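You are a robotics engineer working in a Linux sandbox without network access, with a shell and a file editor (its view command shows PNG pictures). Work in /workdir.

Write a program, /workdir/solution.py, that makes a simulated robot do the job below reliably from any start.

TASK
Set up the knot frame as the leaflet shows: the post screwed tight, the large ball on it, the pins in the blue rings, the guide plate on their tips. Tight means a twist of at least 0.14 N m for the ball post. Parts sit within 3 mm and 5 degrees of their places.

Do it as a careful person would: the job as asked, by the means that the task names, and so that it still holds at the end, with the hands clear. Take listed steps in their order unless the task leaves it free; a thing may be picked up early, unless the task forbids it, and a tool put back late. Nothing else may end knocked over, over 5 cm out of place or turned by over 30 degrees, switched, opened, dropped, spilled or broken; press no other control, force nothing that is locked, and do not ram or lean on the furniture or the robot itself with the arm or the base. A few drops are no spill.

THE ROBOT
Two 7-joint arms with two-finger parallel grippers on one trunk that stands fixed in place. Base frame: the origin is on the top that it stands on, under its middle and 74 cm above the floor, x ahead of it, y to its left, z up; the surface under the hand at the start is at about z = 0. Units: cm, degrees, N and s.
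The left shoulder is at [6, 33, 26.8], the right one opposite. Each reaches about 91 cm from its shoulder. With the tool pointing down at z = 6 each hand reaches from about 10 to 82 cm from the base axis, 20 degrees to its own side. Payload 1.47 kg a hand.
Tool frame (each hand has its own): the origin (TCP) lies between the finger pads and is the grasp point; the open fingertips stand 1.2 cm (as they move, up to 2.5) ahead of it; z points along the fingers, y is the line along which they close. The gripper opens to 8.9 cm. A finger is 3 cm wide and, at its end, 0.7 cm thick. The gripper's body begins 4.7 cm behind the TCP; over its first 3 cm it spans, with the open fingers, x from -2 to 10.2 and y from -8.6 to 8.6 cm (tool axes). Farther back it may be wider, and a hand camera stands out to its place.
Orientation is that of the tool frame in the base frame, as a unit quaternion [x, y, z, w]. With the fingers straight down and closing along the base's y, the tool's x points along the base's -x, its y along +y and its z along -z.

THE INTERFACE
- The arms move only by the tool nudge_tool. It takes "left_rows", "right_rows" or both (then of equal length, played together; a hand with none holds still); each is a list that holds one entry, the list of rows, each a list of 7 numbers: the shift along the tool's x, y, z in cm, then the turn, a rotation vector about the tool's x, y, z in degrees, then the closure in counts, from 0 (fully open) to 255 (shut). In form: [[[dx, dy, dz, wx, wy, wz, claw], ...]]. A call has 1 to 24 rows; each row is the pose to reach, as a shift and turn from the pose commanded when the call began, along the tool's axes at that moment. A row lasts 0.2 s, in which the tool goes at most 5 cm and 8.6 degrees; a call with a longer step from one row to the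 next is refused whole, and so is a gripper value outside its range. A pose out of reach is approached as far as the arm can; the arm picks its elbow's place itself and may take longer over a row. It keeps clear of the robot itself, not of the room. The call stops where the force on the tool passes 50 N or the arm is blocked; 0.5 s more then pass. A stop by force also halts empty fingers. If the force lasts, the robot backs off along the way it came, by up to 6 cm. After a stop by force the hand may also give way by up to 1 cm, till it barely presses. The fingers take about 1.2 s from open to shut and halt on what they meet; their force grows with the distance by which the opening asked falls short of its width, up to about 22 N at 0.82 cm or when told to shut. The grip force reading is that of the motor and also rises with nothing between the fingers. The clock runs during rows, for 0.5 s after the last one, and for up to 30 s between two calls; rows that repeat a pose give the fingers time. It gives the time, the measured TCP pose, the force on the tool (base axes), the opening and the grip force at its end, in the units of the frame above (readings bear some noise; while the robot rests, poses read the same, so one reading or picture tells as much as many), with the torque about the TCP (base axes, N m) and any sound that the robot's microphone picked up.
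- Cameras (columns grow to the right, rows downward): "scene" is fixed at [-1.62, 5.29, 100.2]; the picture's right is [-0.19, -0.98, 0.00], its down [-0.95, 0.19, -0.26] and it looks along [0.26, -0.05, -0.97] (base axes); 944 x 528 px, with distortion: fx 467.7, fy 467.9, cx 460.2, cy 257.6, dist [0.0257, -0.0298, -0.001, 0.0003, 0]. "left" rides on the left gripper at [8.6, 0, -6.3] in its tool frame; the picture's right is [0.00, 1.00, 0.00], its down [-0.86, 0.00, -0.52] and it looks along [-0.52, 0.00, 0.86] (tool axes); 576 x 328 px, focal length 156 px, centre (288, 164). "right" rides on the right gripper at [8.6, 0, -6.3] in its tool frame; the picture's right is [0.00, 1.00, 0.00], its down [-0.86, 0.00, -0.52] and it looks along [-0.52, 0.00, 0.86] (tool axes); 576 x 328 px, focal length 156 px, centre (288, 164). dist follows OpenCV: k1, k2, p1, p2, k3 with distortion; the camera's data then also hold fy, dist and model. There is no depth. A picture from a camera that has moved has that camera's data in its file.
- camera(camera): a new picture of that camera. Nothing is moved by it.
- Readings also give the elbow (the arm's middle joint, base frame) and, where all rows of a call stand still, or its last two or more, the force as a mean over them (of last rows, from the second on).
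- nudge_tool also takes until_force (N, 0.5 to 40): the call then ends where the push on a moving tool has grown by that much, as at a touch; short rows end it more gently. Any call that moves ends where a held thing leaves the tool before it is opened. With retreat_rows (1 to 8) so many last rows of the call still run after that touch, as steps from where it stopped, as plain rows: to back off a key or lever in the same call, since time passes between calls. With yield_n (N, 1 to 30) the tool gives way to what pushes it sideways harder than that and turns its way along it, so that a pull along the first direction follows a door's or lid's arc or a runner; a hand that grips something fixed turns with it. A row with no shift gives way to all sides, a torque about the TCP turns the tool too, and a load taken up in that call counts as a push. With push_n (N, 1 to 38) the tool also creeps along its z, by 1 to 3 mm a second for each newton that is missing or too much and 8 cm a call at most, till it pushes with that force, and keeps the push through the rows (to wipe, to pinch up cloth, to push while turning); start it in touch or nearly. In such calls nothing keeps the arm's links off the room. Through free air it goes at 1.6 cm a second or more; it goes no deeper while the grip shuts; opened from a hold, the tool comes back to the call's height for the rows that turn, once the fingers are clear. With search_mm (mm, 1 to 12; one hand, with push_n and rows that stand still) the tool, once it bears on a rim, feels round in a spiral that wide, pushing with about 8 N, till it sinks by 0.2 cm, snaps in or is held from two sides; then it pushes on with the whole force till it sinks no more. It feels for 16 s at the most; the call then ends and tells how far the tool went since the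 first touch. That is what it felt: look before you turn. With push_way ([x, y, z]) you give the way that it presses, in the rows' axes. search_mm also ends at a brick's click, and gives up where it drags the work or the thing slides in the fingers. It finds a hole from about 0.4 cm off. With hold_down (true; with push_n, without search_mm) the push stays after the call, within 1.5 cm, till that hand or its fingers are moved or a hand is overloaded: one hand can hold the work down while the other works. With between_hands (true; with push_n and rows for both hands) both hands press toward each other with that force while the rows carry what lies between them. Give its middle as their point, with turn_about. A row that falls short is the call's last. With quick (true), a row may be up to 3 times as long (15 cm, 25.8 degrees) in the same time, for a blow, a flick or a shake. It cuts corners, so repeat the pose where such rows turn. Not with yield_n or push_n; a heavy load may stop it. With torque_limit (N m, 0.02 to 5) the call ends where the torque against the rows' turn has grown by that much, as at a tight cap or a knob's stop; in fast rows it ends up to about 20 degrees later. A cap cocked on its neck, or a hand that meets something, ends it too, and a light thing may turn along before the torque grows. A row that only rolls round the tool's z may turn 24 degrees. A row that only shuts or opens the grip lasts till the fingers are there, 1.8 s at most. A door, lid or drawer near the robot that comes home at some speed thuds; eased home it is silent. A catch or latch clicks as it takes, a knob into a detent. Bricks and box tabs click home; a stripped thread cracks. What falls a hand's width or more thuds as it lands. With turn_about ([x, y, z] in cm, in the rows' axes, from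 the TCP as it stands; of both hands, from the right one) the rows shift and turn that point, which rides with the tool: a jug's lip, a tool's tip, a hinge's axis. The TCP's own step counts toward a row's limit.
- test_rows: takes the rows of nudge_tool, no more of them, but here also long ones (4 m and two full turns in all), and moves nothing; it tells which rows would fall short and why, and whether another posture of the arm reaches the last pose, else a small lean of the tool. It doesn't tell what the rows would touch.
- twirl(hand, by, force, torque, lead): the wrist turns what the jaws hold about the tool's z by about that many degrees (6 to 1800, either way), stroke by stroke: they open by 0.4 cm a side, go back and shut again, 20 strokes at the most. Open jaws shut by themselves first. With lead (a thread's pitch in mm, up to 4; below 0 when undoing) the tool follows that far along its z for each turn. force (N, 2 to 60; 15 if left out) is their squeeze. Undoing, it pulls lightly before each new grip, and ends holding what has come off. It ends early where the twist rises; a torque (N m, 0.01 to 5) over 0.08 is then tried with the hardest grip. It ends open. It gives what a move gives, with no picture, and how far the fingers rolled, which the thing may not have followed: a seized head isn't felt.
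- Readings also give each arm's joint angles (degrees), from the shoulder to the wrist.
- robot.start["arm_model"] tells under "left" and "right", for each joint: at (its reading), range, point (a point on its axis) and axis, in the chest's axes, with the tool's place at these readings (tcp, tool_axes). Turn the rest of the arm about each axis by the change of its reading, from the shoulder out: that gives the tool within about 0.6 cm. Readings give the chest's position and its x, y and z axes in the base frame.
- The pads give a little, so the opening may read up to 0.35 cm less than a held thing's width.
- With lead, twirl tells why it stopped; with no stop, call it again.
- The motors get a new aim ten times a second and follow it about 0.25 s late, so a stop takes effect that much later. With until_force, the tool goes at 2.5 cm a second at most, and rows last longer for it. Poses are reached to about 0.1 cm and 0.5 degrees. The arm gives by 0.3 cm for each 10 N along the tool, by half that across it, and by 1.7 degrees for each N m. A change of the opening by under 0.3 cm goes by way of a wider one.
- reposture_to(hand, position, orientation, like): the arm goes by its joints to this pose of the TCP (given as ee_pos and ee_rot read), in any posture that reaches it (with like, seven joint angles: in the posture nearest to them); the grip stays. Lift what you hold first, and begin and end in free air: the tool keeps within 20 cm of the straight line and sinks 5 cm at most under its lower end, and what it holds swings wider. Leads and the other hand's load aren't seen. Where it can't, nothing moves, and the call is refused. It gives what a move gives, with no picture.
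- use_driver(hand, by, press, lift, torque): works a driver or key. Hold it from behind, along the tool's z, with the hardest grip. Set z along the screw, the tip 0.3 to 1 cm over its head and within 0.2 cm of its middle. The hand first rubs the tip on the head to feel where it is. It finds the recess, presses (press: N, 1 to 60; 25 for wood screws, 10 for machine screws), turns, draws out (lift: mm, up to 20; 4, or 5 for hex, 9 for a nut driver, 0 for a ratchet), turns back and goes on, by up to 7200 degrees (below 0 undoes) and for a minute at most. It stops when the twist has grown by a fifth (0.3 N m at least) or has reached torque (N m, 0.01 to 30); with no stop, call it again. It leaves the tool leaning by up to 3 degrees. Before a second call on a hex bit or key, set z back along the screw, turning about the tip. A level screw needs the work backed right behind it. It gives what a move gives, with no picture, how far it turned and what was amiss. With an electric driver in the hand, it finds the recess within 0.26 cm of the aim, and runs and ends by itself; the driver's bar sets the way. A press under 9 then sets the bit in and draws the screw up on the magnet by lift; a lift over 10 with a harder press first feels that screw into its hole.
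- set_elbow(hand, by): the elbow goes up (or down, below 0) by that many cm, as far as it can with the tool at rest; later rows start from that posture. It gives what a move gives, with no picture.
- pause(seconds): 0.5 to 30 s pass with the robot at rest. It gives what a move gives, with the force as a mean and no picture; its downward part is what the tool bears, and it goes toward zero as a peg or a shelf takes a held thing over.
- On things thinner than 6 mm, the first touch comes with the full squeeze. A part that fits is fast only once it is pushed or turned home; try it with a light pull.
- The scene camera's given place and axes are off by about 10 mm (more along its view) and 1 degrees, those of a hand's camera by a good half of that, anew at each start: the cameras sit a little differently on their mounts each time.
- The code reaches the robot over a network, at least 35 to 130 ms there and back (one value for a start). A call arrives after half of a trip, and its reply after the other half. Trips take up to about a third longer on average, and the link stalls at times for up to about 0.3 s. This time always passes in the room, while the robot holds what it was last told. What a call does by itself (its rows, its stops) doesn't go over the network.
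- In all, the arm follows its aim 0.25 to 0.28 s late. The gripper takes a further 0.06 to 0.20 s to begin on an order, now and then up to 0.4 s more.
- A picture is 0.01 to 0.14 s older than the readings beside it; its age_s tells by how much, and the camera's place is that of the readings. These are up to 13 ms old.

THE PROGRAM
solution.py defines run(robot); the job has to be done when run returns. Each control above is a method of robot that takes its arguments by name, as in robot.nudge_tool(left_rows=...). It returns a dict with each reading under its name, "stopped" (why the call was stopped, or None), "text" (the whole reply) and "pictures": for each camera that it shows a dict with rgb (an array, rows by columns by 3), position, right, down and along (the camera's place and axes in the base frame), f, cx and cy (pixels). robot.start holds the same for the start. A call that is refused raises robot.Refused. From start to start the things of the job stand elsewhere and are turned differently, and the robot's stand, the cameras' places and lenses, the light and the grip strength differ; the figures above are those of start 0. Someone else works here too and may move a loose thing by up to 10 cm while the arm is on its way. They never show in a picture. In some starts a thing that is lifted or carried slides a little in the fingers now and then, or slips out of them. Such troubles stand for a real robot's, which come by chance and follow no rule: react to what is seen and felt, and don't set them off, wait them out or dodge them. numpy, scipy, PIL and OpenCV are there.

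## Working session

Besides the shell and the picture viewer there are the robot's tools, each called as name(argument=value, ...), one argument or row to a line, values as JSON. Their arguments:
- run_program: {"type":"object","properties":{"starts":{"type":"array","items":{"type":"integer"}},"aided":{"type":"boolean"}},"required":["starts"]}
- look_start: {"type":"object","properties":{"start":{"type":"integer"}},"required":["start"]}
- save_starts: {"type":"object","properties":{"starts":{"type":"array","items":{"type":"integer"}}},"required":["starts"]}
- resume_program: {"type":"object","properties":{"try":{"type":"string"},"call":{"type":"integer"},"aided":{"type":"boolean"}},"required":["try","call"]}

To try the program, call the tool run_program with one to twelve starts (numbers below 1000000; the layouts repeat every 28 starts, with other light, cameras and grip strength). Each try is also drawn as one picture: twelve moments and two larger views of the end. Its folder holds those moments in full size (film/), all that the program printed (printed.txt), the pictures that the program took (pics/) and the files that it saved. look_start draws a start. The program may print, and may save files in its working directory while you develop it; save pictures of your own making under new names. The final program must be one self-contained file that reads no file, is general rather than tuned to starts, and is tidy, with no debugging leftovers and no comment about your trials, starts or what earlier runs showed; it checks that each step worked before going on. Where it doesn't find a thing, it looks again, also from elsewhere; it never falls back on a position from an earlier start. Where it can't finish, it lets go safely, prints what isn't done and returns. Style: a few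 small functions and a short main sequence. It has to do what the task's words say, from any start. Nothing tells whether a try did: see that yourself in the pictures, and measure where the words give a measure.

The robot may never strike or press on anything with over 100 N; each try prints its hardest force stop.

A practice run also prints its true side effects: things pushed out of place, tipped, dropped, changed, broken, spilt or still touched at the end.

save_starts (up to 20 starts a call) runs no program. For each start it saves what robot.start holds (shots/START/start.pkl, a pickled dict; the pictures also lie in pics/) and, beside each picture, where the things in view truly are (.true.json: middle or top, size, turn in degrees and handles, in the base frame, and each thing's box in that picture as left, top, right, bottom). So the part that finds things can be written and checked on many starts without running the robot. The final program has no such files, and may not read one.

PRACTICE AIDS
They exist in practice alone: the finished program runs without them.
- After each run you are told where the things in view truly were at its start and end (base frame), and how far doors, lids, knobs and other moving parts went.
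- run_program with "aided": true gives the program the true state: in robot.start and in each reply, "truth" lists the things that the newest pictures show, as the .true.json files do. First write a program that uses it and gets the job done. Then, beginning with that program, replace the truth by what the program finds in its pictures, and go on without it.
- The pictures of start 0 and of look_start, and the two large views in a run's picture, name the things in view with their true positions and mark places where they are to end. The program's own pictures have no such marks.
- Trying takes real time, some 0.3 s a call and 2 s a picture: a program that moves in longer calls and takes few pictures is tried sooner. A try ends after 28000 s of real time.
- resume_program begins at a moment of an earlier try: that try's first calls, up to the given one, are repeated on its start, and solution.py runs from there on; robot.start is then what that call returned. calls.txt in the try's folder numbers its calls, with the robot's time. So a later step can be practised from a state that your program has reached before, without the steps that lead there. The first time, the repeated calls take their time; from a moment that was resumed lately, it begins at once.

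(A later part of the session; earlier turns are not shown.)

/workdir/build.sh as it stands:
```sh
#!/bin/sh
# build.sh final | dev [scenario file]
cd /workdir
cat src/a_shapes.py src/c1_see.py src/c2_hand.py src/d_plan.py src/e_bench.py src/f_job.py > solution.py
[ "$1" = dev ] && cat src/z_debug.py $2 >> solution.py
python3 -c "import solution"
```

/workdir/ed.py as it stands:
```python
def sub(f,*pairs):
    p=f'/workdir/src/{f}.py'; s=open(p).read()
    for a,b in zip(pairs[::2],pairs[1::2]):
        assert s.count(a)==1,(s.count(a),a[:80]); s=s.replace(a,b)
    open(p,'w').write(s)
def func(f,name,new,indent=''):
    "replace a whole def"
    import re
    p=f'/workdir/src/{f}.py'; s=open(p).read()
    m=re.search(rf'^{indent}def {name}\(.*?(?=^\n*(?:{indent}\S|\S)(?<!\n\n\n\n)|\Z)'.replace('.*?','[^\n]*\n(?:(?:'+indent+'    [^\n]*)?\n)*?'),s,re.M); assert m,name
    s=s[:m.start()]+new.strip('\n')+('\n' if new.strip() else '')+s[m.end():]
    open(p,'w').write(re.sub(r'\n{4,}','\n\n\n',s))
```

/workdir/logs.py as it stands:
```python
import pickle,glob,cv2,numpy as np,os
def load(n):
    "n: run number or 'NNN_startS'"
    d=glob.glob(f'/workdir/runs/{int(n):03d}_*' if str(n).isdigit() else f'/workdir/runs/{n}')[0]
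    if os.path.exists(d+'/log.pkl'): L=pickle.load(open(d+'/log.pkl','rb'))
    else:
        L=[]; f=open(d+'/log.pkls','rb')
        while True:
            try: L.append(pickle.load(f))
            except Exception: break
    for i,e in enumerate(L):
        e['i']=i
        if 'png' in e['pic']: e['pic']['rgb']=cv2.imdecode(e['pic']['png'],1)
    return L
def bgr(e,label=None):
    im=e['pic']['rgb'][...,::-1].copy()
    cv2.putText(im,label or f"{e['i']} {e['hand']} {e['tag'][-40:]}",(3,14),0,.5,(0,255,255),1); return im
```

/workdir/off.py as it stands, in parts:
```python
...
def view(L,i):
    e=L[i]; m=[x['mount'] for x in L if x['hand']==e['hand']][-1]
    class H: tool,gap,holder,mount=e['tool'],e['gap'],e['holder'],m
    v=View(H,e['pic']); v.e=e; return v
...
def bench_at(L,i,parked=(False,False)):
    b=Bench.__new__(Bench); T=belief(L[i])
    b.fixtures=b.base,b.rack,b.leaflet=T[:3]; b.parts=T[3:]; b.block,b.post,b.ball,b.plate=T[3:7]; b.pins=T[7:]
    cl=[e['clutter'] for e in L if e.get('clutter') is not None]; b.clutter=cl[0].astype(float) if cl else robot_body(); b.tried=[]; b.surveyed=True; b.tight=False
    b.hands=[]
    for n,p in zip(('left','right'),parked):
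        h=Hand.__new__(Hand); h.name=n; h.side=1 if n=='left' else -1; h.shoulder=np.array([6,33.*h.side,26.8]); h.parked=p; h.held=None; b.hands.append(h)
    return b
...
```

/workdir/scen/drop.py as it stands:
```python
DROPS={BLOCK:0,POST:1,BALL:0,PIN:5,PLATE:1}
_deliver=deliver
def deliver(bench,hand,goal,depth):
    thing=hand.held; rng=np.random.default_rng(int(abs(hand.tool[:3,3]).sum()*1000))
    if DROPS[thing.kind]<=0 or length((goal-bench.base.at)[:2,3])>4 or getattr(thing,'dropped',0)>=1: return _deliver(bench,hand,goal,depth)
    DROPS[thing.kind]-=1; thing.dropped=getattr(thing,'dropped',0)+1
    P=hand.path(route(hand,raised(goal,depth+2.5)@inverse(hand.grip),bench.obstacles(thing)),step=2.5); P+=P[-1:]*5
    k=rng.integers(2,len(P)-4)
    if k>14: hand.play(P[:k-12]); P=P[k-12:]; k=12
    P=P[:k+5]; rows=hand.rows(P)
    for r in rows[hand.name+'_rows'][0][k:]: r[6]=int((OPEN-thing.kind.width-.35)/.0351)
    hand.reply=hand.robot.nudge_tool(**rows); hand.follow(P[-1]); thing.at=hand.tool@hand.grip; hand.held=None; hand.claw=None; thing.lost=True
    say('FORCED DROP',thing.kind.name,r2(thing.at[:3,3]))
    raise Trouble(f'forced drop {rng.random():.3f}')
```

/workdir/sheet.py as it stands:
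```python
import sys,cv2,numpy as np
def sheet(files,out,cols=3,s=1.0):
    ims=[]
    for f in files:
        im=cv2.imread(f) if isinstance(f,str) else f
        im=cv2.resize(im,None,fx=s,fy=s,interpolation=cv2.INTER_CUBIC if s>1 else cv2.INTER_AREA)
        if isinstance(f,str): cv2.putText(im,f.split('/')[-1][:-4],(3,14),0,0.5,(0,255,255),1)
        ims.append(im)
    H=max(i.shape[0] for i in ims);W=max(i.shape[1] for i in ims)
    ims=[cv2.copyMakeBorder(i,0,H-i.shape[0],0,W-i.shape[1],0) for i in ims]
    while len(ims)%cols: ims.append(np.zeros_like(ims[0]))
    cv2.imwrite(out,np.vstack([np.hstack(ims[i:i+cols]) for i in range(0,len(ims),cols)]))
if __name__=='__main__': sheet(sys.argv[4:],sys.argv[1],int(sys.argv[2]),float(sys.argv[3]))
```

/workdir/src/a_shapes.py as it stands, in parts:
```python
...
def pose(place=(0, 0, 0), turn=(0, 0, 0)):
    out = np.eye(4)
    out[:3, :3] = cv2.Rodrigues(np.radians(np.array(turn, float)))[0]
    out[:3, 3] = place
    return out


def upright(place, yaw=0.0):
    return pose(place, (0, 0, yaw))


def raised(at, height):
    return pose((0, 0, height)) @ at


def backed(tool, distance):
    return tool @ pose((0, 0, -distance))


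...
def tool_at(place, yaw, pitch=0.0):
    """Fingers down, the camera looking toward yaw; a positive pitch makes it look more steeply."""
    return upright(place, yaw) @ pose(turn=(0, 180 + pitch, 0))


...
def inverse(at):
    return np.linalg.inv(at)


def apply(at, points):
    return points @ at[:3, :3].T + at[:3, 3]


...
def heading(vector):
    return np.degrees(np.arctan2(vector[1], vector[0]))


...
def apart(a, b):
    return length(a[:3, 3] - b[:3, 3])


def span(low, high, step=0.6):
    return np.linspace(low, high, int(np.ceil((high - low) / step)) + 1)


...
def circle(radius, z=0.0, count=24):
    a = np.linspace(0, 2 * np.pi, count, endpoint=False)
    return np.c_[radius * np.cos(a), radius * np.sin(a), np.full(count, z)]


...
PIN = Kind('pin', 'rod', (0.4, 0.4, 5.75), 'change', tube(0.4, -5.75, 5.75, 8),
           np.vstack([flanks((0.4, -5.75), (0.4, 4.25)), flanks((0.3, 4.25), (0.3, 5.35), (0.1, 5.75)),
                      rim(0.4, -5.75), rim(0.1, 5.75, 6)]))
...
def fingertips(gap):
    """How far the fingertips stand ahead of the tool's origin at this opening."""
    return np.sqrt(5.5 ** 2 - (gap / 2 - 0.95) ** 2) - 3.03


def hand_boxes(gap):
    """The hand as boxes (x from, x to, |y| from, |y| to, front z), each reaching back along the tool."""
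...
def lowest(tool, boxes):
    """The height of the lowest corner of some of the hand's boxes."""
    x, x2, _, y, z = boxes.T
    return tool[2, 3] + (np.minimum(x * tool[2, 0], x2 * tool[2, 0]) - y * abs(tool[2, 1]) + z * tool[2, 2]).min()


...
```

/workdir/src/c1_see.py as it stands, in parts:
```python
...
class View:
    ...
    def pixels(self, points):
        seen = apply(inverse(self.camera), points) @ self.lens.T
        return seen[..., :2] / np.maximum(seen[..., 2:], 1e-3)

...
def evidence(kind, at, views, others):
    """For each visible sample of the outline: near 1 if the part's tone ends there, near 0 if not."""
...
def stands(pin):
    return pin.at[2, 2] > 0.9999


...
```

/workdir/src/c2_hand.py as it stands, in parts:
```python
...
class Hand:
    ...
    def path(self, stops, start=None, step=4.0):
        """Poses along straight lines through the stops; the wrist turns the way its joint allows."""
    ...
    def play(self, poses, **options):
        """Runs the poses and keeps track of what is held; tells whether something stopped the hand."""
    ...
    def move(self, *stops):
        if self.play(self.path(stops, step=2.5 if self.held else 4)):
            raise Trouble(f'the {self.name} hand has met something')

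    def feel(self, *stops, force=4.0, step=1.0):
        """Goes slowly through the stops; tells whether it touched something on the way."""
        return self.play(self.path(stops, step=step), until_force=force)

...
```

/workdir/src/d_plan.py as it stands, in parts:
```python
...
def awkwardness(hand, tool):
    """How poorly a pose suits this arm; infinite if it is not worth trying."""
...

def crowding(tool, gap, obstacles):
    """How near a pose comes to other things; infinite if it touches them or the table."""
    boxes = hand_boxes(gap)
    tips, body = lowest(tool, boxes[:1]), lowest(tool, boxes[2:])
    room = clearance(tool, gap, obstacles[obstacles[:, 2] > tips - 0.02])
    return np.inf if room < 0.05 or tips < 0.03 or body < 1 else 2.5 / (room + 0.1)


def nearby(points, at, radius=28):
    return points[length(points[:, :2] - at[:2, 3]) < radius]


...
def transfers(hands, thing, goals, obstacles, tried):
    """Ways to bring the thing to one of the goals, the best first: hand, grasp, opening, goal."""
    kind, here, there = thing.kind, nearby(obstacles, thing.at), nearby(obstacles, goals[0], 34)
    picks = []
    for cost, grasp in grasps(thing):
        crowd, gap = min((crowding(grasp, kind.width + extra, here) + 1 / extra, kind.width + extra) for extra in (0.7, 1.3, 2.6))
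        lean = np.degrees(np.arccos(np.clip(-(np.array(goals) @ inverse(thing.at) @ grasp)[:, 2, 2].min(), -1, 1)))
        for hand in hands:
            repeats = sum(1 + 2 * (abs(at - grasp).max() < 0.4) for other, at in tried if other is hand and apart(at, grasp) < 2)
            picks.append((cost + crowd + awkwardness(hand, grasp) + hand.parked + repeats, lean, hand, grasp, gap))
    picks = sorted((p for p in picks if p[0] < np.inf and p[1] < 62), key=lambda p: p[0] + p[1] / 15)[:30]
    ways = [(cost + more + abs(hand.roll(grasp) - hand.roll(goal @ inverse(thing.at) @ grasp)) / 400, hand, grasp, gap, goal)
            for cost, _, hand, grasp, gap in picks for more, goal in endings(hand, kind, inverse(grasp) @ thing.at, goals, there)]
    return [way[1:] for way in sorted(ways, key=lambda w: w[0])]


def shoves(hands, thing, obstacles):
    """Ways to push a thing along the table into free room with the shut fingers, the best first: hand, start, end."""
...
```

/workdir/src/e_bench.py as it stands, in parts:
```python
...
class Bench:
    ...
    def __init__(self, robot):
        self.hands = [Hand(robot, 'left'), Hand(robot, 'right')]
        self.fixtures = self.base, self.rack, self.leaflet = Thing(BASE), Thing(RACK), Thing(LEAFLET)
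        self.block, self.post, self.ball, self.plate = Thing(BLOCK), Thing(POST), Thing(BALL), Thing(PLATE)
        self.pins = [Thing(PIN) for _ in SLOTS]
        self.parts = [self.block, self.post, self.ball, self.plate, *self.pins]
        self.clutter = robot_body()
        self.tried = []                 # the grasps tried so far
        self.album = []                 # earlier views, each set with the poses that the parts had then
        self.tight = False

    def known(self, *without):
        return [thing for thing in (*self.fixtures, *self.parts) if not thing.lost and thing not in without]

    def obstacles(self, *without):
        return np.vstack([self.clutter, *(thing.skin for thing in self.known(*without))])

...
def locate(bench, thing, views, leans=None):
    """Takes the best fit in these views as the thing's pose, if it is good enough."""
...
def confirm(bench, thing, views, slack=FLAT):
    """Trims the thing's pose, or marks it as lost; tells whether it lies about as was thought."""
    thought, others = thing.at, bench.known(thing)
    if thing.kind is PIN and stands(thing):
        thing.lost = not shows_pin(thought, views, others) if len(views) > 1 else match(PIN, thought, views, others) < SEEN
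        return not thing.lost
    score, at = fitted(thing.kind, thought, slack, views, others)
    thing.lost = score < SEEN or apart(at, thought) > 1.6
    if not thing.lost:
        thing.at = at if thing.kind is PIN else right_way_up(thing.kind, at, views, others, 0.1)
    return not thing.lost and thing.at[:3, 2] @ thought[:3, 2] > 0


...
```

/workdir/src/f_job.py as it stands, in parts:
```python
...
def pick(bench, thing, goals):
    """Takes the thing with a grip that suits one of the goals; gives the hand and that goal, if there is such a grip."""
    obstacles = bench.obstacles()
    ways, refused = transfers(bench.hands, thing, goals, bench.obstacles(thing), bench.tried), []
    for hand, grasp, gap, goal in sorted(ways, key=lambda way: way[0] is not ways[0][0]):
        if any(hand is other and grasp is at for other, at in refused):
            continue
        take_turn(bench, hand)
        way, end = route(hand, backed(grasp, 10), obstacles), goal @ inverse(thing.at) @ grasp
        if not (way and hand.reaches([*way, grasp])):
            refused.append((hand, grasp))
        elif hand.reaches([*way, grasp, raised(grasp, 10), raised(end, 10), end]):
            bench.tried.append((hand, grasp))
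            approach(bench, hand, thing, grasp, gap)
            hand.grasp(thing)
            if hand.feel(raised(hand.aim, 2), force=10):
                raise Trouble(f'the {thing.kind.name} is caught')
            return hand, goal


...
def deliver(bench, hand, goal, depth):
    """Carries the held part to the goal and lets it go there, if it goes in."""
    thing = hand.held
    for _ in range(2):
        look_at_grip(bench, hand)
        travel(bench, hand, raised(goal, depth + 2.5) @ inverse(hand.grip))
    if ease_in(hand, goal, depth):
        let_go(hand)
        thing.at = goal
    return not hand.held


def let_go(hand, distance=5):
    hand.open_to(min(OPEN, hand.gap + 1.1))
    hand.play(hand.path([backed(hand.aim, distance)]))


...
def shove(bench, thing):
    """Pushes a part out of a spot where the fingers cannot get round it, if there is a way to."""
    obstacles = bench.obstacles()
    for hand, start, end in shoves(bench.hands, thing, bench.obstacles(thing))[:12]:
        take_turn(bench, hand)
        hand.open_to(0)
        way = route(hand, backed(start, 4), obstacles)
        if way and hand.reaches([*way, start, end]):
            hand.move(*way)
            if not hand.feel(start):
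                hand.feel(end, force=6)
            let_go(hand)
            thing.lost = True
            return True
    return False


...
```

```bash
cd /workdir && grep -h "laid\|DRAG\|text\|Trouble\|Error" runs/025_start*/dbg.txt | cut -c1-170
```

```text
[151 v19] laid 23.10 10.80 0.40 220.0 wanted 23.00 11.00 0.40 40.0
[161 v19]   text  [1.0, 0.8, 6.9] None z 3.21 3.18
[165 v20] DRAG 0 3 4 0 0 True moved (pin frame) 3.02 -0.45 0.00 yaw 0.0
[175 v20]   text  [0.1, -0.8, 3.8] None z 3.22 3.2
[179 v21] DRAG 180 3 4 3 0 True moved (pin frame) -2.97 -0.12 0.00 yaw 0.0
[189 v21]   text  [0.3, -0.3, -0.5] None z 3.21 2.6
[193 v22] DRAG 90 2 4 0 0 True moved (pin frame) 0.07 0.86 0.00 yaw 0.0
[203 v22]   text  [-1.4, 1.4, 6.8] None z 3.21 3.07
[207 v23] DRAG 270 2 4 3 0 True moved (pin frame) 0.02 -1.06 0.00 yaw 0.0
[217 v23]   text  [1.7, 2.8, 9.6] None z 3.22 3.19
[222 v24] DRAG 20 3 8 0 0 True moved (pin frame) 2.74 1.09 0.00 yaw 0.0
[232 v24]   text  [-0.3, -0.7, 1.9] None z 3.22 3.22
[236 v25] DRAG 200 3 2 0 0 True moved (pin frame) -2.18 -0.26 0.00 yaw 0.0
[249 v25]   text  [2.1, -0.6, 5.0] None z 3.21 3.16
[253 v26] DRAG 90 3 4 0 90 True moved (pin frame) -0.05 1.34 0.00 yaw -1.0
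[263 v26]   text  [-1.1, -0.2, 5.4] None z 3.21 3.22
[267 v27] DRAG 180 3 4 0 90 True moved (pin frame) -1.65 0.18 0.00 yaw 0.0
[168 v19] laid 16.00 -9.90 0.40 0.0 wanted 16.00 -10.00 0.40 0.0
[179 v19]   text  [-0.6, -1.2, 3.3] None z 3.21 3.2
[183 v20] DRAG 0 3 4 0 0 True moved (pin frame) 1.10 -0.10 0.00 yaw 0.0
[194 v20]   text  [0.8, 0.5, 3.7] None z 3.22 3.2
[198 v21] DRAG 180 3 4 3 0 True moved (pin frame) -2.90 -0.10 0.00 yaw 0.0
[207 v21]   text  [-0.2, -0.7, 0.3] None z 3.21 2.61
[211 v22] DRAG 90 2 4 0 0 True moved (pin frame) 0.00 0.70 0.00 yaw 0.0
[221 v22]   text  [0.2, 0.1, 0.2] None z 3.2 2.55
[226 v23] DRAG 270 2 4 3 0 True moved (pin frame) 0.00 -0.90 0.00 yaw 0.0
[236 v23]   text  [1.0, 0.9, 9.9] None z 3.22 3.16
[240 v24] DRAG 20 3 8 0 0 True moved (pin frame) 2.80 1.40 0.00 yaw 0.0
[251 v24]   text  [1.3, 1.1, 2.6] None z 3.22 3.19
[255 v25] DRAG 200 3 2 0 0 True moved (pin frame) -2.40 -0.90 0.00 yaw 0.0
[268 v25]   text  [-1.4, -0.4, 3.5] None z 3.22 3.2
[272 v26] DRAG 90 3 4 0 90 True moved (pin frame) -0.10 1.80 0.00 yaw 0.0
[282 v26]   text  [1.1, 0.6, 2.3] None z 3.22 3.22
[286 v27] DRAG 180 3 4 0 90 True moved (pin frame) -2.50 -0.10 0.00 yaw 0.0
```

```bash
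cd /workdir && cat > t39.py <<'E'
from off import *
import sys
def settle(rng,b):
    obs=b.obstacles(); low=cKDTree(obs[(obs[:,2]<1.3)][:,:2])
    line=np.outer(np.linspace(-5.6,5.6,40),(1,0,0))
    def free(c,y):
        p=apply(upright(c,y),line)
        for t in (b.base,b.rack):
            if (abs(apply(inverse(t.at),p)[:,:2])<np.array(t.kind.half[:2])+.42).all(1).any(): return False
        return low.query(p[:,:2])[0].min()>.4
    while True:
        c=np.r_[b.base.at[:2,3]+(2,-6)+rng.normal(0,7,2),0]; y=rng.uniform(0,360)
        if free(c,y): break
    n=upright(c,y)[:3,1]
    for k in range(int(rng.uniform(0,100))):
        if not free(c+.1*n,y):
            for k in range(int(rng.uniform(0,60))):
                opts=[(c+.1*n*np.sign(1),y+s*1.) for s in (1,-1)]
                opts=[o for o in opts if free(*o)]
                if not opts: break
                c,y=opts[0]
            break
        c=c+.1*n
    return upright(c+.4*Z,y)@pose(turn=(0,90,0))
def can(b,pin): return bool(transfers(b.hands,pin,[raised(pin.at,10)],b.obstacles(pin),[]))
if __name__=='__main__':
  res=[]; rng=np.random.default_rng(1); ims=[]
  for n in sys.argv[1:]:
    L=load(n); b=bench_at(L,len(L)-1); pin=[p for p in b.pins if not stands(p)] or b.pins[-1:]; pin=pin[0]; b.plate.lost=True
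    im=np.full((500,500,3),255,np.uint8); px=lambda p:(int(250-(p[1]-b.base.at[1,3]+4)*10),int(250-(p[0]-b.base.at[0,3])*10))
    pin.lost=True
    for p in b.obstacles()[::2]: cv2.circle(im,px(p),1,(150,150,150),-1)
    for i in range(60):
        pin.lost=True; pin.at=settle(rng,b); pin.lost=False; first=pin.at; k=0; t0=time.time()
        while k<4 and not can(b,pin):
            w=shoves(b.hands,pin,b.obstacles(pin))
            if not w: k=9; break
            _,s,e=w[0]; pin.at=pose((e-s)[:3,3])@pin.at; k+=1
        res.append(k)
        if k: cv2.line(im,px(apply(first,5.7*Z)),px(apply(first,-5.7*Z)),(0,0,255) if k>3 else (0,160,0) if k==1 else (255,0,0),2)
    ims.append(im)
  print(np.unique(res,return_counts=True)); cv2.imwrite('v/a.png',np.hstack(ims))
E
time python3 t39.py 024_start1 024_start6 024_start11
```

```text
(array([0, 1, 2, 4, 9]), array([150,  15,   1,   1,  13]))
real	0m51.795s
user	0m49.652s
sys	0m1.083s
```

View /workdir/v/a.png

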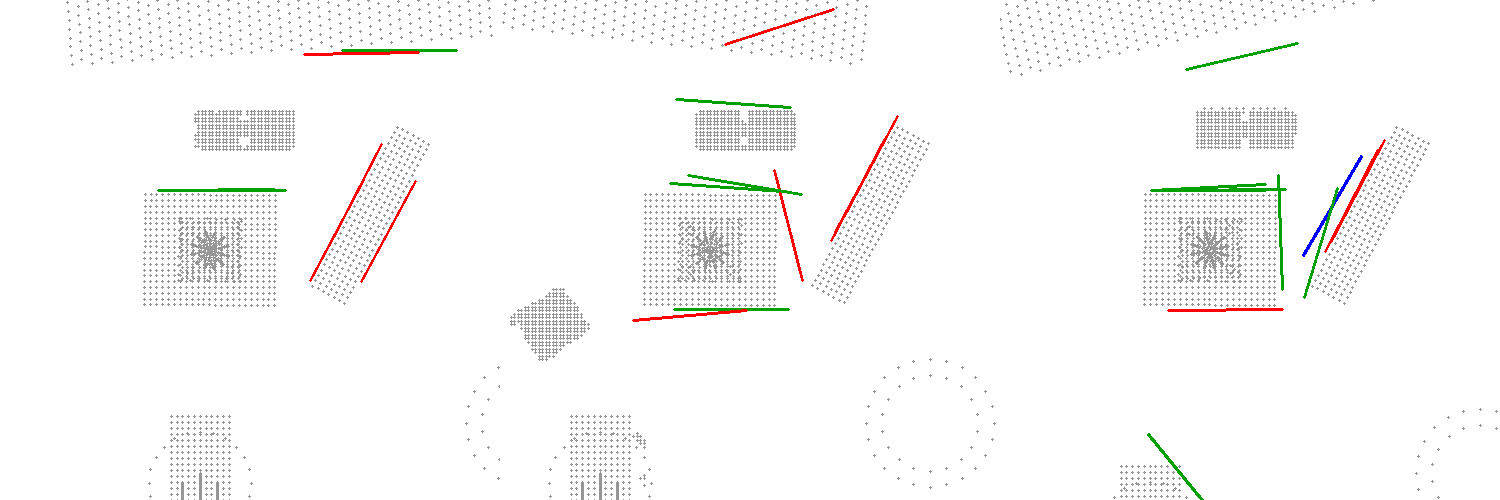

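```bash
cd /workdir && cat > t40.py <<'E'
from off import *
L=load('024_start11')
idx=[e['i'] for e in L if 'regrip' in e['tag'] or 'take_by' in e['tag']]
print(idx,[L[i]['tag'] for i in idx][:2])
ims=[]
for i in idx[:2]:
    v=view(L,i); s=4
    im=cv2.resize(v.rgb[...,::-1].astype(np.uint8),None,fx=s,fy=s,interpolation=cv2.INTER_CUBIC)
    im=np.clip((im/255.)**.55*255,0,255).astype(np.uint8)
    g=v.e['gap']; tip=fingertips(g)
    for x in (1.5,):
      for side in (1,-1):
        for h in (0,1,2,3,4):
          for t in (0,.7,1.5):
            q=v.pixels(apply(v.tool,np.array([x,side*(g/2+t),tip-h])))
            cv2.circle(im,tuple(np.round((q+.5)*s-.5).astype(int)),2,(0,255,0) if t==.7 else (0,0,255),-1)
    ims.append(im[500:1200,800:1500])
cv2.imwrite('v/a.png',np.hstack(ims))
E
python3 t40.py
```

```text
[117, 118, 119, 164, 165, 166] ['insert regrip take_by_the_end', 'insert regrip']
```

View /workdir/v/a.png

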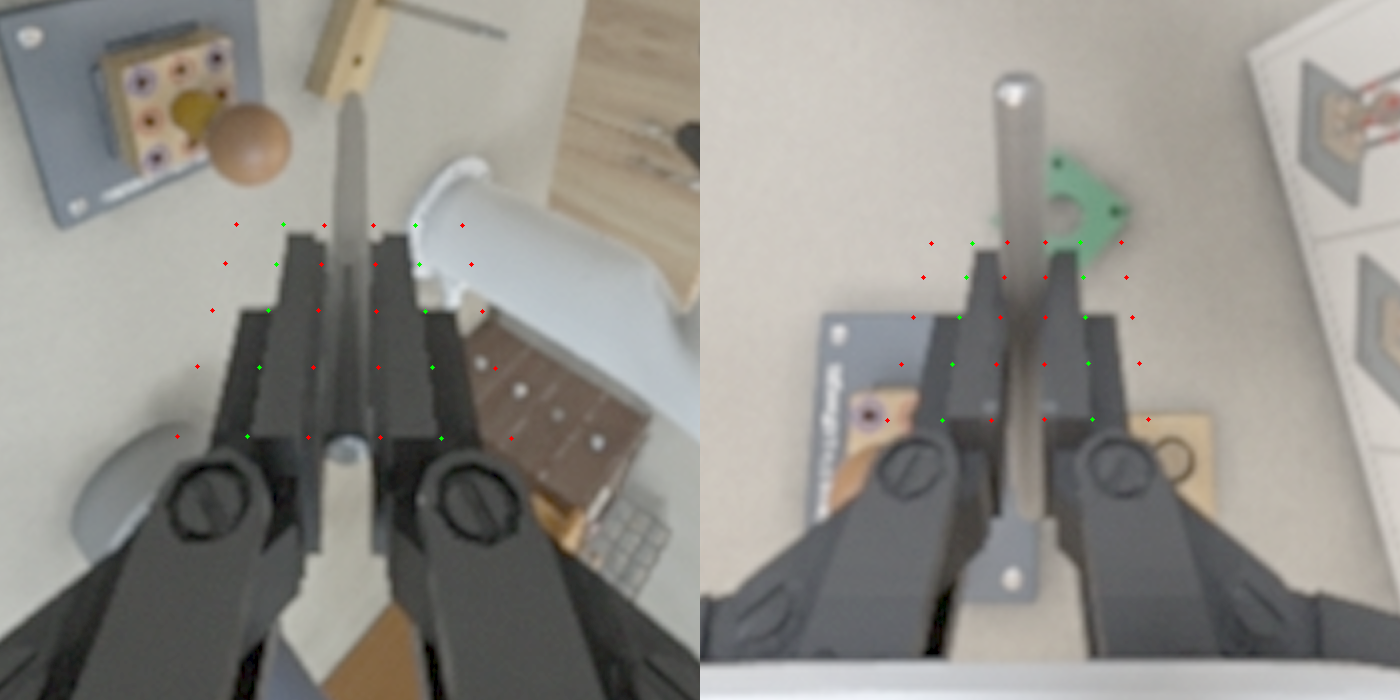

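```bash
cd /workdir && cat > e1.py <<'E'
from ed import *
func('d_plan','shoves','''
def contacts(thing):
    """Where the shut fingertips can move a thing, with x the way: behind it, or on top of a pin, to drag it along."""
    skin, pin = thing.skin, thing.kind is PIN
    for yaw in heading(thing.at[:3, 2 * pin]) + np.arange(0, 360, 180 if pin else 30):
        line = upright((*thing.at[:2, 3], max(0, skin[:, 2].min()) + 0.25), yaw)
        yield line @ pose((apply(inverse(line), skin)[:, 0].min() - 2.4) * X)
        for along, veer in product((-4, 0, 4) * pin, (-20, 0, 20)):
            yield upright(apply(thing.at, along * Z) + 0.2 * Z, yaw + veer)


def shoves(hands, thing, obstacles, tried):
    """Ways to slide a thing into free room, the best first: hand, start, end."""
    skin, here, ways = thing.skin, nearby(obstacles, thing.at), []
    walls = cKDTree(here[here[:, 2] > max(0, skin[:, 2].min()) + 0.2])
    for contact, distance in product(contacts(thing), (4, 8)):
        way = contact[:3, 0]
        rooms = [walls.query(skin[::3] + way * d)[0] for d in span(0, distance, 1)]
        cost = 10 * max(np.mean(room < 0.2) for room in rooms) - min(np.percentile(rooms[-1], 75), 4)
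        for side, turn, pitch in product((0, 0.6, -0.6), range(0, 360, 90), (0, 25, -25)):
            tool = backed(contact @ tool_at((0, side * (2 if turn % 180 else 1), 0), turn, pitch), fingertips(0))
            start = raised(tool, contact[2, 3] - lowest(tool, hand_boxes(0)[:1]))
            poses = [pose(way * d) @ start for d in span(0, distance + 0.8, 1.5)]
            more = abs(side) + max(crowding(tool, 0, here) for tool in poses) / 4
            ways += [(cost + more + reluctance(hand, start, tried), hand, start, poses[-1]) for hand in hands]
    return [way[1:] for way in sorted(ways, key=lambda w: w[0]) if way[0] < np.inf]
''')
sub('d_plan','''        for hand in hands:
            repeats = sum(1 + 2 * (abs(at - grasp).max() < 0.4) for other, at in tried if other is hand and apart(at, grasp) < 2)
            picks.append((cost + crowd + awkwardness(hand, grasp) + hand.parked + repeats, lean, hand, grasp, gap))
''','''        picks += [(cost + crowd + reluctance(hand, grasp, tried), lean, hand, grasp, gap) for hand in hands]
''','''def crowding(tool''','''def reluctance(hand, tool, tried):
    """What speaks against this hand at this pose, earlier attempts like it included."""
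    repeats = sum(1 + 2 * (abs(at - tool).max() < 0.4) for other, at in tried if other is hand and apart(at, tool) < 2)
    return awkwardness(hand, tool) + hand.parked + repeats


def crowding(tool''')
sub('f_job','''shoves(bench.hands, thing, bench.obstacles(thing))[:12]''','''shoves(bench.hands, thing, bench.obstacles(thing), bench.tried)[:12]''',
'''            hand.move(*way)
            if not hand.feel(start):
                hand.feel(end, force=6)
''','''            bench.tried.append((hand, start))
            hand.move(*way)
            if not hand.feel(start):
                hand.feel(end, force=6)
            elif apart(hand.tool, start) < 0.6:
                hand.play(hand.path([raised(end, (hand.aim - start)[2, 3])], step=0.4), push_n=4)
''','"""Pushes a part out of','"""Slides a part out of')
sub('e_bench','# the grasps tried so far','# the hands\' poses in the attempts so far')
E
python3 e1.py && sed -i 's/b.obstacles(pin))$/b.obstacles(pin),[])/' t39.py && grep -n "shoves" t39.py && time python3 t39.py 024_start1 024_start6 024_start11
```

```text
36:            w=shoves(b.hands,pin,b.obstacles(pin),[])
(array([0, 1, 4, 9]), array([150,  28,   1,   1]))
real	2m51.166s
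user	2m47.339s
sys	0m2.897s
```

View /workdir/v/a.png

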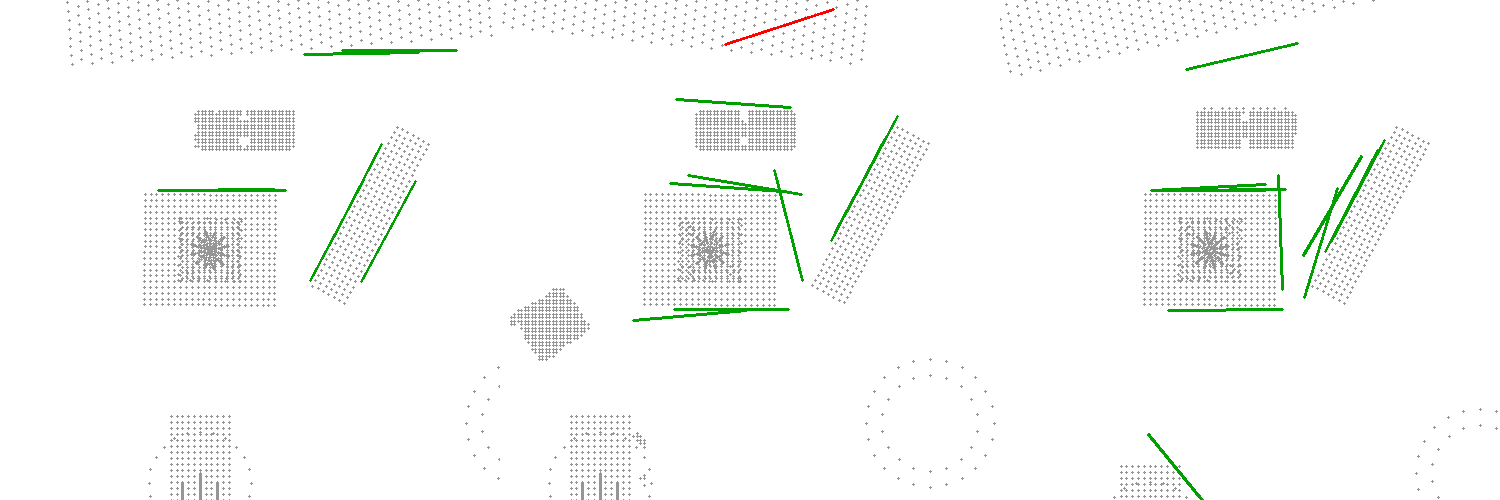

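```bash
cd /workdir && cat > e1.py <<'E'
from ed import *
sub('d_plan','''    skin, pin = thing.skin, thing.kind is PIN
''','''    skin, pin = thing.skin, thing.kind is PIN and bool(thing.at[2, 2] < 0.7)
''')
sub('e_bench','''    thought, others = thing.at, bench.known(thing)
    if thing.kind''','''    thought, others = thing.at, bench.known(thing)
    if len(evidence(thing.kind, thought, views, others)) < 4:
        return True
    if thing.kind''','''"""Trims the thing's pose, or marks it as lost; tells whether it lies about as was thought."""''','''"""Trims the thing's pose or marks it as lost, unless it is hidden; tells whether it lies about as was thought."""''')
sub('f_job','''    obstacles = bench.obstacles()
    for hand, start, end in shoves''','''    obstacles, thing.lost = bench.obstacles(), True
    for hand, start, end in shoves''','''            let_go(hand)
            thing.lost = True
            return True
''','''            let_go(hand)
            return True
''')
E
python3 e1.py && sed -i 's/^DROPS=.*/DROPS={BLOCK:1,POST:1,BALL:0,PIN:4,PLATE:1}/' scen/drop.py && ./build.sh dev scen/drop.py
cat > brief.sh <<'E'
#!/bin/sh
# brief.sh NNN [start] [width]: only the events
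for d in /workdir/runs/$1_start$2*; do echo "== $d"; grep "PICK\|DROP\|SHOVE\|shoved\|Trouble\|Not done\|NOT IN\|LOST\|locate\|Error\|^real\|lost at" $d/dbg.txt | grep -v "^Trouble: forced" | awk '/locate.*False/{n++;next} n{print "   (" n " not found)";n=0} {print}' | sed 's/ real [0-9]*$//; s/ 0\.00/ 0/g; s/ -0\.00/ 0/g; s/ [0-9.]*s$//; s/ v[0-9]*\]/]/; s/True \[.*\] //; s/FORCED //; s/ open .* room/ room/; s/ head .*//; s/\([0-9][0-9]\.[0-9]\)[0-9]/\1/g' | awk '/locate/{if(l)k=1; l=$0; next} l{print l; l=""} {print}' | cut -c1-${3:-110}; done
E
chmod +x brief.sh
```

```text
(no output)
```

run_program(
  starts=[1,6,13,15,16,18,20,26],
  aided=true,
)

```text
start 1: the program ran to its end; ended at 2308 s after 1254 calls; force stops 0; side effects: none; picture: runs/026_start1/film.png
truly, at the start (base frame, cm): pin block middle [20.1, 18.4, 1.3], turned -73.0 degrees; large core ball middle [33.0, 5.5, 1.9], turned -119.0 degrees; frame pin middle [21.5, -14.2, 6.2], turned 90.0 degrees; frame pin middle [25.0, -16.1, 6.2], turned 90.0 degrees; frame pin middle [28.6, -17.9, 6.2], turned 90.0 degrees; frame pin middle [32.1, -19.8, 6.2], turned 90.0 degrees; guide plate middle [31.2, 14.0, 0.5], turned -3.0 degrees; ball post middle [24.7, -27.3, 1.6], turned -91.0 degrees; knot frame leaflet middle [52.7, -6.9, 13.3], turned -87.0 degrees; small core ball middle [35.3, -7.9, 2.1], turned 90.0 degrees; spindle cap middle [38.8, 29.0, 0.9], turned -90.0 degrees; thumb nut middle [32.8, 30.0, 0.8], turned -90.0 degrees; red buckle tongue middle [22.9, 27.2, 0.7], turned -10.0 degrees; short post middle [32.1, 38.6, 3.1], turned 96.0 degrees; green bobbin middle [40.3, 43.5, 2.2], turned 90.0 degrees
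truly, at the end (base frame, cm): pin block middle [23.3, -1.0, 2.5], turned 90.0 degrees; large core ball middle [23.3, -1.0, 8.6], turned -85.0 degrees; frame pin middle [21.3, -3.0, 7.0], turned -131.0 degrees; frame pin middle [25.5, -16.0, 6.2], turned 98.0 degrees; frame pin middle [28.6, -17.9, 6.2], turned 90.0 degrees; frame pin middle [32.1, -19.8, 6.2], turned 90.0 degrees; guide plate middle [31.2, 14.0, 0.5], turned -3.0 degrees; ball post middle [23.3, -1.0, 5.3], turned -94.0 degrees; long post middle [32.0, 73.5, 3.1], turned -95.0 degrees; orange bobbin middle [40.3, 66.5, 2.2], turned 90.0 degrees; bobbin spindle middle [39.8, 57.6, 4.2], turned 90.0 degrees; cuff loom bed middle [25.4, 55.0, 2.1], turned -90.0 degrees; bobbin spindle middle [39.8, 52.4, 4.2], turned 90.0 degrees; cuff loom leaflet middle [58.7, 55.0, 13.3], turned -90.0 degrees; green bobbin middle [40.3, 43.5, 2.2], turned 90.0 degrees

start 6: the program ran to its end; ended at 1505 s after 784 calls; force stops 0; side effects: none; picture: runs/026_start6/film.png
truly, at the start (base frame, cm): pin block middle [15.9, 4.9, 1.3], turned 123.0 degrees; large core ball middle [27.0, 10.8, 1.9], turned 112.0 degrees; frame pin middle [21.5, -24.2, 6.2], turned 90.0 degrees; frame pin middle [25.0, -26.1, 6.2], turned 90.0 degrees; frame pin middle [28.6, -27.9, 6.2], turned 90.0 degrees; frame pin middle [32.1, -29.8, 6.2], turned 90.0 degrees; guide plate middle [36.1, 2.3, 0.5], turned 93.0 degrees; ball post middle [12.6, -6.3, 1.6], turned 15.0 degrees; knot frame leaflet middle [53.7, -6.0, 13.3], turned -95.0 degrees; spindle cap middle [38.8, 19.0, 0.9], turned -90.0 degrees; small core ball middle [35.3, -17.9, 2.1], turned 90.0 degrees; thumb nut middle [32.8, 20.0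, 0.8], turned -90.0 degrees; short post middle [32.1, 28.7, 3.1], turned 96.0 degrees; green bobbin middle [40.3, 33.5, 2.2], turned 90.0 degrees
truly, at the end (base frame, cm): pin block middle [23.3, -11.0, 2.5], turned 90.0 degrees; large core ball middle [23.3, -11.0, 8.6], turned 77.0 degrees; frame pin middle [21.3, -13.0, 7.0], turned -101.0 degrees; frame pin middle [21.3, -9.0, 7.0], turned 33.0 degrees; frame pin middle [25.3, -12.9, 7.0], turned 124.0 degrees; frame pin middle [25.3, -8.9, 7.0], turned 34.0 degrees; guide plate middle [23.3, -10.9, 11.7], turned 90.0 degrees; ball post middle [23.3, -11.0, 5.3], turned 91.0 degrees; cuff loom bed middle [25.4, 45.0, 2.1], turned -90.0 degrees; bobbin spindle middle [39.8, 42.4, 4.2], turned 90.0 degrees

start 13: the program ran to its end; ended at 1612 s after 763 calls; force stops 0; side effects: none; picture: runs/026_start13/film.png
truly, at the start (base frame, cm): pin block middle [20.5, 4.8, 1.3], turned 1.0 degrees; large core ball middle [40.1, -2.6, 1.9], turned 163.0 degrees; frame pin middle [26.5, -24.2, 6.2], turned 90.0 degrees; frame pin middle [30.0, -26.0, 6.2], turned 90.0 degrees; frame pin middle [33.6, -27.9, 6.2], turned 90.0 degrees; frame pin middle [37.1, -29.8, 6.2], turned 90.0 degrees; guide plate middle [34.9, 7.7, 0.5], turned 85.0 degrees; ball post middle [31.2, 0.1, 1.6], turned -58.0 degrees; spindle cap middle [43.8, 19.0, 0.9], turned -90.0 degrees; thumb nut middle [37.8, 20.0, 0.8], turned -90.0 degrees; knot frame leaflet middle [60.2, -15.8, 13.3], turned -105.0 degrees; red buckle tongue middle [27.9, 17.2, 0.7], turned -10.0 degrees; small core ball middle [40.3, -17.9, 2.1], turned 90.0 degrees; short post middle [37.1, 28.7, 3.1], turned 96.0 degrees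; green bobbin middle [45.3, 33.5, 2.2], turned 90.0 degrees
truly, at the end (base frame, cm): pin block middle [28.3, -11.0, 2.5], turned -90.0 degrees; large core ball middle [28.3, -11.0, 8.6], turned -175.0 degrees; frame pin middle [26.3, -9.0, 7.0], turned 34.0 degrees; frame pin middle [26.3, -13.0, 7.0], turned -169.0 degrees; frame pin middle [30.3, -9.0, 7.0], turned 117.0 degrees; frame pin middle [30.3, -12.9, 7.0], turned 124.0 degrees; guide plate middle [28.4, -10.9, 11.7], turned 90.0 degrees; ball post middle [28.3, -11.0, 5.3], turned -137.0 degrees; long post middle [37.0, 63.5, 3.1], turned -95.0 degrees; orange bobbin middle [45.3, 56.5, 2.2], turned 90.0 degrees; cuff loom bed middle [30.4, 45.0, 2.1], turned -90.0 degrees; bobbin spindle middle [44.8, 47.6, 4.2], turned 90.0 degrees; bobbin spindle middle [44.8, 42.4, 4.2], turned 90.0 degrees

start 15: the program ran to its end; ended at 879 s after 530 calls; force stops 0; side effects: none; picture: runs/026_start15/film.png
truly, at the start (base frame, cm): pin block middle [38.6, 19.7, 1.3], turned -125.0 degrees; large core ball middle [48.5, -19.4, 1.9], turned 86.0 degrees; frame pin middle [26.5, -9.2, 6.2], turned 90.0 degrees; frame pin middle [30.0, -11.1, 6.2], turned 90.0 degrees; frame pin middle [33.6, -12.9, 6.2], turned 90.0 degrees; frame pin middle [37.1, -14.8, 6.2], turned 90.0 degrees; guide plate middle [20.3, 18.1, 0.5], turned -70.0 degrees; ball post middle [40.3, 10.9, 1.6], turned -157.0 degrees; small core ball middle [40.3, -2.9, 2.1], turned 90.0 degrees; knot frame leaflet middle [57.0, 8.2, 13.3], turned -87.0 degrees; spindle cap middle [43.8, 34.0, 0.9], turned -90.0 degrees; thumb nut middle [37.8, 35.0, 0.8], turned -90.0 degrees; red buckle tongue middle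 [27.9, 32.2, 0.7], turned -10.0 degrees; short post middle [37.1, 43.6, 3.1], turned 96.0 degrees; green bobbin middle [45.3, 48.5, 2.2], turned 90.0 degrees; bobbin spindle middle [44.8, 57.4, 4.2], turned 90.0 degrees
truly, at the end (base frame, cm): pin block middle [28.3, 4.0, 2.5], turned -90.0 degrees; large core ball middle [48.5, -19.4, 1.9], turned 86.0 degrees; frame pin middle [26.5, -9.2, 6.2], turned 90.0 degrees; frame pin middle [30.0, -11.1, 6.2], turned 90.0 degrees; frame pin middle [33.6, -12.9, 6.2], turned 90.0 degrees; frame pin middle [37.1, -14.8, 6.2], turned 90.0 degrees; guide plate middle [20.3, 18.1, 0.5], turned -70.0 degrees; ball post middle [28.3, 4.0, 5.3], turned 19.0 degrees; red buckle tongue middle [27.9, 32.2, 0.7], turned -10.0 degrees; thumb nut middle [37.8, 35.0, 0.8], turned -90.0 degrees; spindle cap middle [43.8, 34.0, 0.9], turned -90.0 degrees; knot frame leaflet middle [57.1, 7.1, 13.3], turned -88.0 degrees; short post middle [37.1, 43.6, 3.1], turned 96.0 degrees; small core ball middle [40.3, -2.9, 2.1], turned 90.0 degrees

start 16: the program ran to its end; ended at 2194 s after 1191 calls; force stops 0; side effects: none; picture: runs/026_start16/film.png
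truly, at the start (base frame, cm): pin block middle [12.8, 5.9, 1.3], turned -68.0 degrees; large core ball middle [32.3, 21.0, 1.9], turned -9.0 degrees; frame pin middle [21.5, -4.2, 6.2], turned 90.0 degrees; frame pin middle [25.0, -6.1, 6.2], turned 90.0 degrees; frame pin middle [28.6, -7.9, 6.2], turned 90.0 degrees; frame pin middle [32.1, -9.8, 6.2], turned 90.0 degrees; guide plate middle [15.5, 20.1, 0.5], turned -95.0 degrees; ball post middle [23.4, 30.2, 1.6], turned -122.0 degrees; knot frame leaflet middle [50.8, 2.8, 13.3], turned -92.0 degrees; small core ball middle [35.3, 2.1, 2.1], turned 90.0 degrees; spindle cap middle [38.8, 39.0, 0.9], turned -90.0 degrees; thumb nut middle [32.8, 40.0, 0.8], turned -90.0 degrees; red buckle tongue middle [22.9, 37.2, 0.7], turned -10.0 degrees; short post middle [32.1, 48.7, 3.1], turned 96.0 degrees
truly, at the end (base frame, cm): pin block middle [23.3, 9.0, 2.5], turned -90.0 degrees; large core ball middle [23.3, 9.0, 8.6], turned -35.0 degrees; frame pin middle [21.0, -4.3, 6.1], turned 96.0 degrees; frame pin middle [25.0, -6.1, 6.2], turned 90.0 degrees; frame pin middle [28.6, -7.9, 6.2], turned 90.0 degrees; frame pin middle [32.1, -9.8, 6.2], turned 90.0 degrees; guide plate middle [15.5, 20.1, 0.5], turned -95.0 degrees; ball post middle [23.3, 9.0, 5.3], turned -114.0 degrees; bobbin spindle middle [39.8, 67.6, 4.2], turned 90.0 degrees; cuff loom bed middle [25.4, 65.0, 2.1], turned -90.0 degrees; bobbin spindle middle [39.8, 62.4, 4.2], turned 90.0 degrees; orange bobbin middle [40.3, 76.5, 2.2], turned 90.0 degrees; long post middle [32.0, 83.5, 3.1], turned -95.0 degrees; green bobbin middle [40.3, 53.5, 2.2], turned 90.0 degrees; short post middle [32.1, 48.7, 3.1], turned 96.0 degrees; cuff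 loom leaflet middle [58.6, 65.0, 13.3], turned -90.0 degrees

start 18: the program ran to its end; ended at 1955 s after 997 calls; force stops 0; side effects: none; picture: runs/026_start18/film.png
truly, at the start (base frame, cm): pin block middle [12.1, 14.6, 1.3], turned 37.0 degrees; large core ball middle [11.9, 0.3, 1.9], turned 54.0 degrees; frame pin middle [21.5, -14.2, 6.2], turned 90.0 degrees; frame pin middle [25.0, -16.1, 6.2], turned 90.0 degrees; frame pin middle [28.6, -17.9, 6.2], turned 90.0 degrees; frame pin middle [32.1, -19.8, 6.2], turned 90.0 degrees; guide plate middle [23.6, 19.1, 0.5], turned 173.0 degrees; ball post middle [15.8, -17.0, 1.6], turned 34.0 degrees; knot frame leaflet middle [54.8, -7.8, 13.3], turned -82.0 degrees; small core ball middle [35.3, -7.9, 2.1], turned 90.0 degrees; spindle cap middle [38.8, 29.0, 0.9], turned -90.0 degrees; thumb nut middle [32.8, 30.0, 0.8], turned -90.0 degrees; red buckle tongue middle [22.9, 27.2, 0.7], turned -10.0 degrees; short post middle [32.1, 38.7, 3.1], turned 96.0 degrees; green bobbin middle [40.3, 43.5, 2.2], turned 90.0 degrees
truly, at the end (base frame, cm): pin block middle [23.3, -1.0, 2.5], turned 0.0 degrees; large core ball middle [23.3, -1.0, 8.6], turned -180.0 degrees; frame pin middle [21.3, 1.0, 7.0], turned 86.0 degrees; frame pin middle [21.3, -3.0, 7.0], turned 80.0 degrees; frame pin middle [25.3, 1.0, 7.0], turned 124.0 degrees; frame pin middle [25.4, -3.0, 7.0], turned 56.0 degrees; guide plate middle [23.3, -1.0, 11.7], turned -180.0 degrees; ball post middle [23.3, -1.0, 5.3], turned -175.0 degrees; cuff loom bed middle [25.4, 55.0, 2.1], turned -90.0 degrees; cuff loom leaflet middle [58.6, 55.0, 13.3], turned -90.0 degrees; green bobbin middle [40.3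, 43.5, 2.2], turned 90.0 degrees

start 20: the program ran to its end; ended at 1807 s after 919 calls; force stops 0; side effects: none; picture: runs/026_start20/film.png
truly, at the start (base frame, cm): pin block middle [10.7, 16.3, 1.3], turned -50.0 degrees; large core ball middle [47.0, -19.2, 1.9], turned 108.0 degrees; frame pin middle [26.5, -9.2, 6.2], turned 90.0 degrees; frame pin middle [30.0, -11.0, 6.2], turned 90.0 degrees; frame pin middle [33.6, -12.9, 6.2], turned 90.0 degrees; frame pin middle [37.1, -14.8, 6.2], turned 90.0 degrees; guide plate middle [38.5, 21.5, 0.5], turned -171.0 degrees; ball post middle [20.0, -6.1, 1.6], turned -5.0 degrees; small core ball middle [40.3, -2.9, 2.1], turned 90.0 degrees; knot frame leaflet middle [59.5, 7.3, 13.3], turned -98.0 degrees; red buckle tongue middle [27.9, 32.2, 0.7], turned -10.0 degrees; thumb nut middle [37.8, 35.0, 0.8], turned -90.0 degrees; spindle cap middle [43.8, 34.0, 0.9], turned -90.0 degrees; short post middle [37.1, 43.7, 3.1], turned 96.0 degrees
truly, at the end (base frame, cm): pin block middle [28.3, 4.0, 2.5], turned -90.0 degrees; large core ball middle [28.3, 4.0, 8.6], turned 90.0 degrees; frame pin middle [26.3, 6.0, 7.0], turned 64.0 degrees; frame pin middle [26.3, 1.9, 7.0], turned 32.0 degrees; frame pin middle [30.3, 6.0, 7.0], turned 35.0 degrees; frame pin middle [30.3, 2.0, 7.0], turned 11.0 degrees; guide plate middle [28.3, 4.0, 11.7], turned 90.0 degrees; ball post middle [28.3, 4.0, 5.3], turned -39.0 degrees; cuff loom bed middle [30.4, 60.0, 2.1], turned -90.0 degrees; long post middle [37.0, 78.5, 3.1], turned -95.0 degrees; bobbin spindle middle [44.8, 62.6, 4.2], turned 90.0 degrees; orange bobbin middle [45.3, 71.5, 2.2], turned 90.0 degrees; bobbin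 spindle middle [44.8, 57.4, 4.2], turned 90.0 degrees; green bobbin middle [45.3, 48.5, 2.2], turned 90.0 degrees; short post middle [37.1, 43.7, 3.1], turned 96.0 degrees

start 26: the program ran to its end; ended at 2073 s after 1061 calls; force stops 0; side effects: none; picture: runs/026_start26/film.png
truly, at the start (base frame, cm): pin block middle [16.2, 2.1, 1.3], turned -37.0 degrees; large core ball middle [37.7, -15.7, 1.9], turned 109.0 degrees; frame pin middle [26.5, -14.2, 6.2], turned 90.0 degrees; frame pin middle [30.0, -16.1, 6.2], turned 90.0 degrees; frame pin middle [33.6, -17.9, 6.2], turned 90.0 degrees; frame pin middle [37.1, -19.8, 6.2], turned 90.0 degrees; guide plate middle [27.0, 19.3, 0.5], turned 64.0 degrees; ball post middle [17.5, -10.6, 1.6], turned 50.0 degrees; spindle cap middle [43.8, 29.0, 0.9], turned -90.0 degrees; small core ball middle [40.3, -7.9, 2.1], turned 90.0 degrees; thumb nut middle [37.8, 30.0, 0.8], turned -90.0 degrees; knot frame leaflet middle [59.1, -7.7, 13.3], turned -94.0 degrees; red buckle tongue middle [27.9, 27.2, 0.7], turned -10.0 degrees; short post middle [37.1, 38.6, 3.1], turned 96.0 degrees; green bobbin middle [45.3, 43.5, 2.2], turned 90.0 degrees
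truly, at the end (base frame, cm): pin block middle [28.3, -1.0, 2.5], turned 0.0 degrees; large core ball middle [28.3, -1.0, 8.6], turned 146.0 degrees; frame pin middle [26.3, 1.0, 7.0], turned 4.0 degrees; frame pin middle [26.3, -3.0, 7.0], turned 11.0 degrees; frame pin middle [30.3, 1.0, 7.0], turned 101.0 degrees; frame pin middle [30.3, -3.0, 7.0], turned -101.0 degrees; guide plate middle [28.2, -1.0, 11.7], turned 90.0 degrees; ball post middle [28.3, -1.0, 5.3], turned 163.0 degrees; cuff loom bed middle [30.4, 55.0, 2.1], turned -90.0 degrees
```

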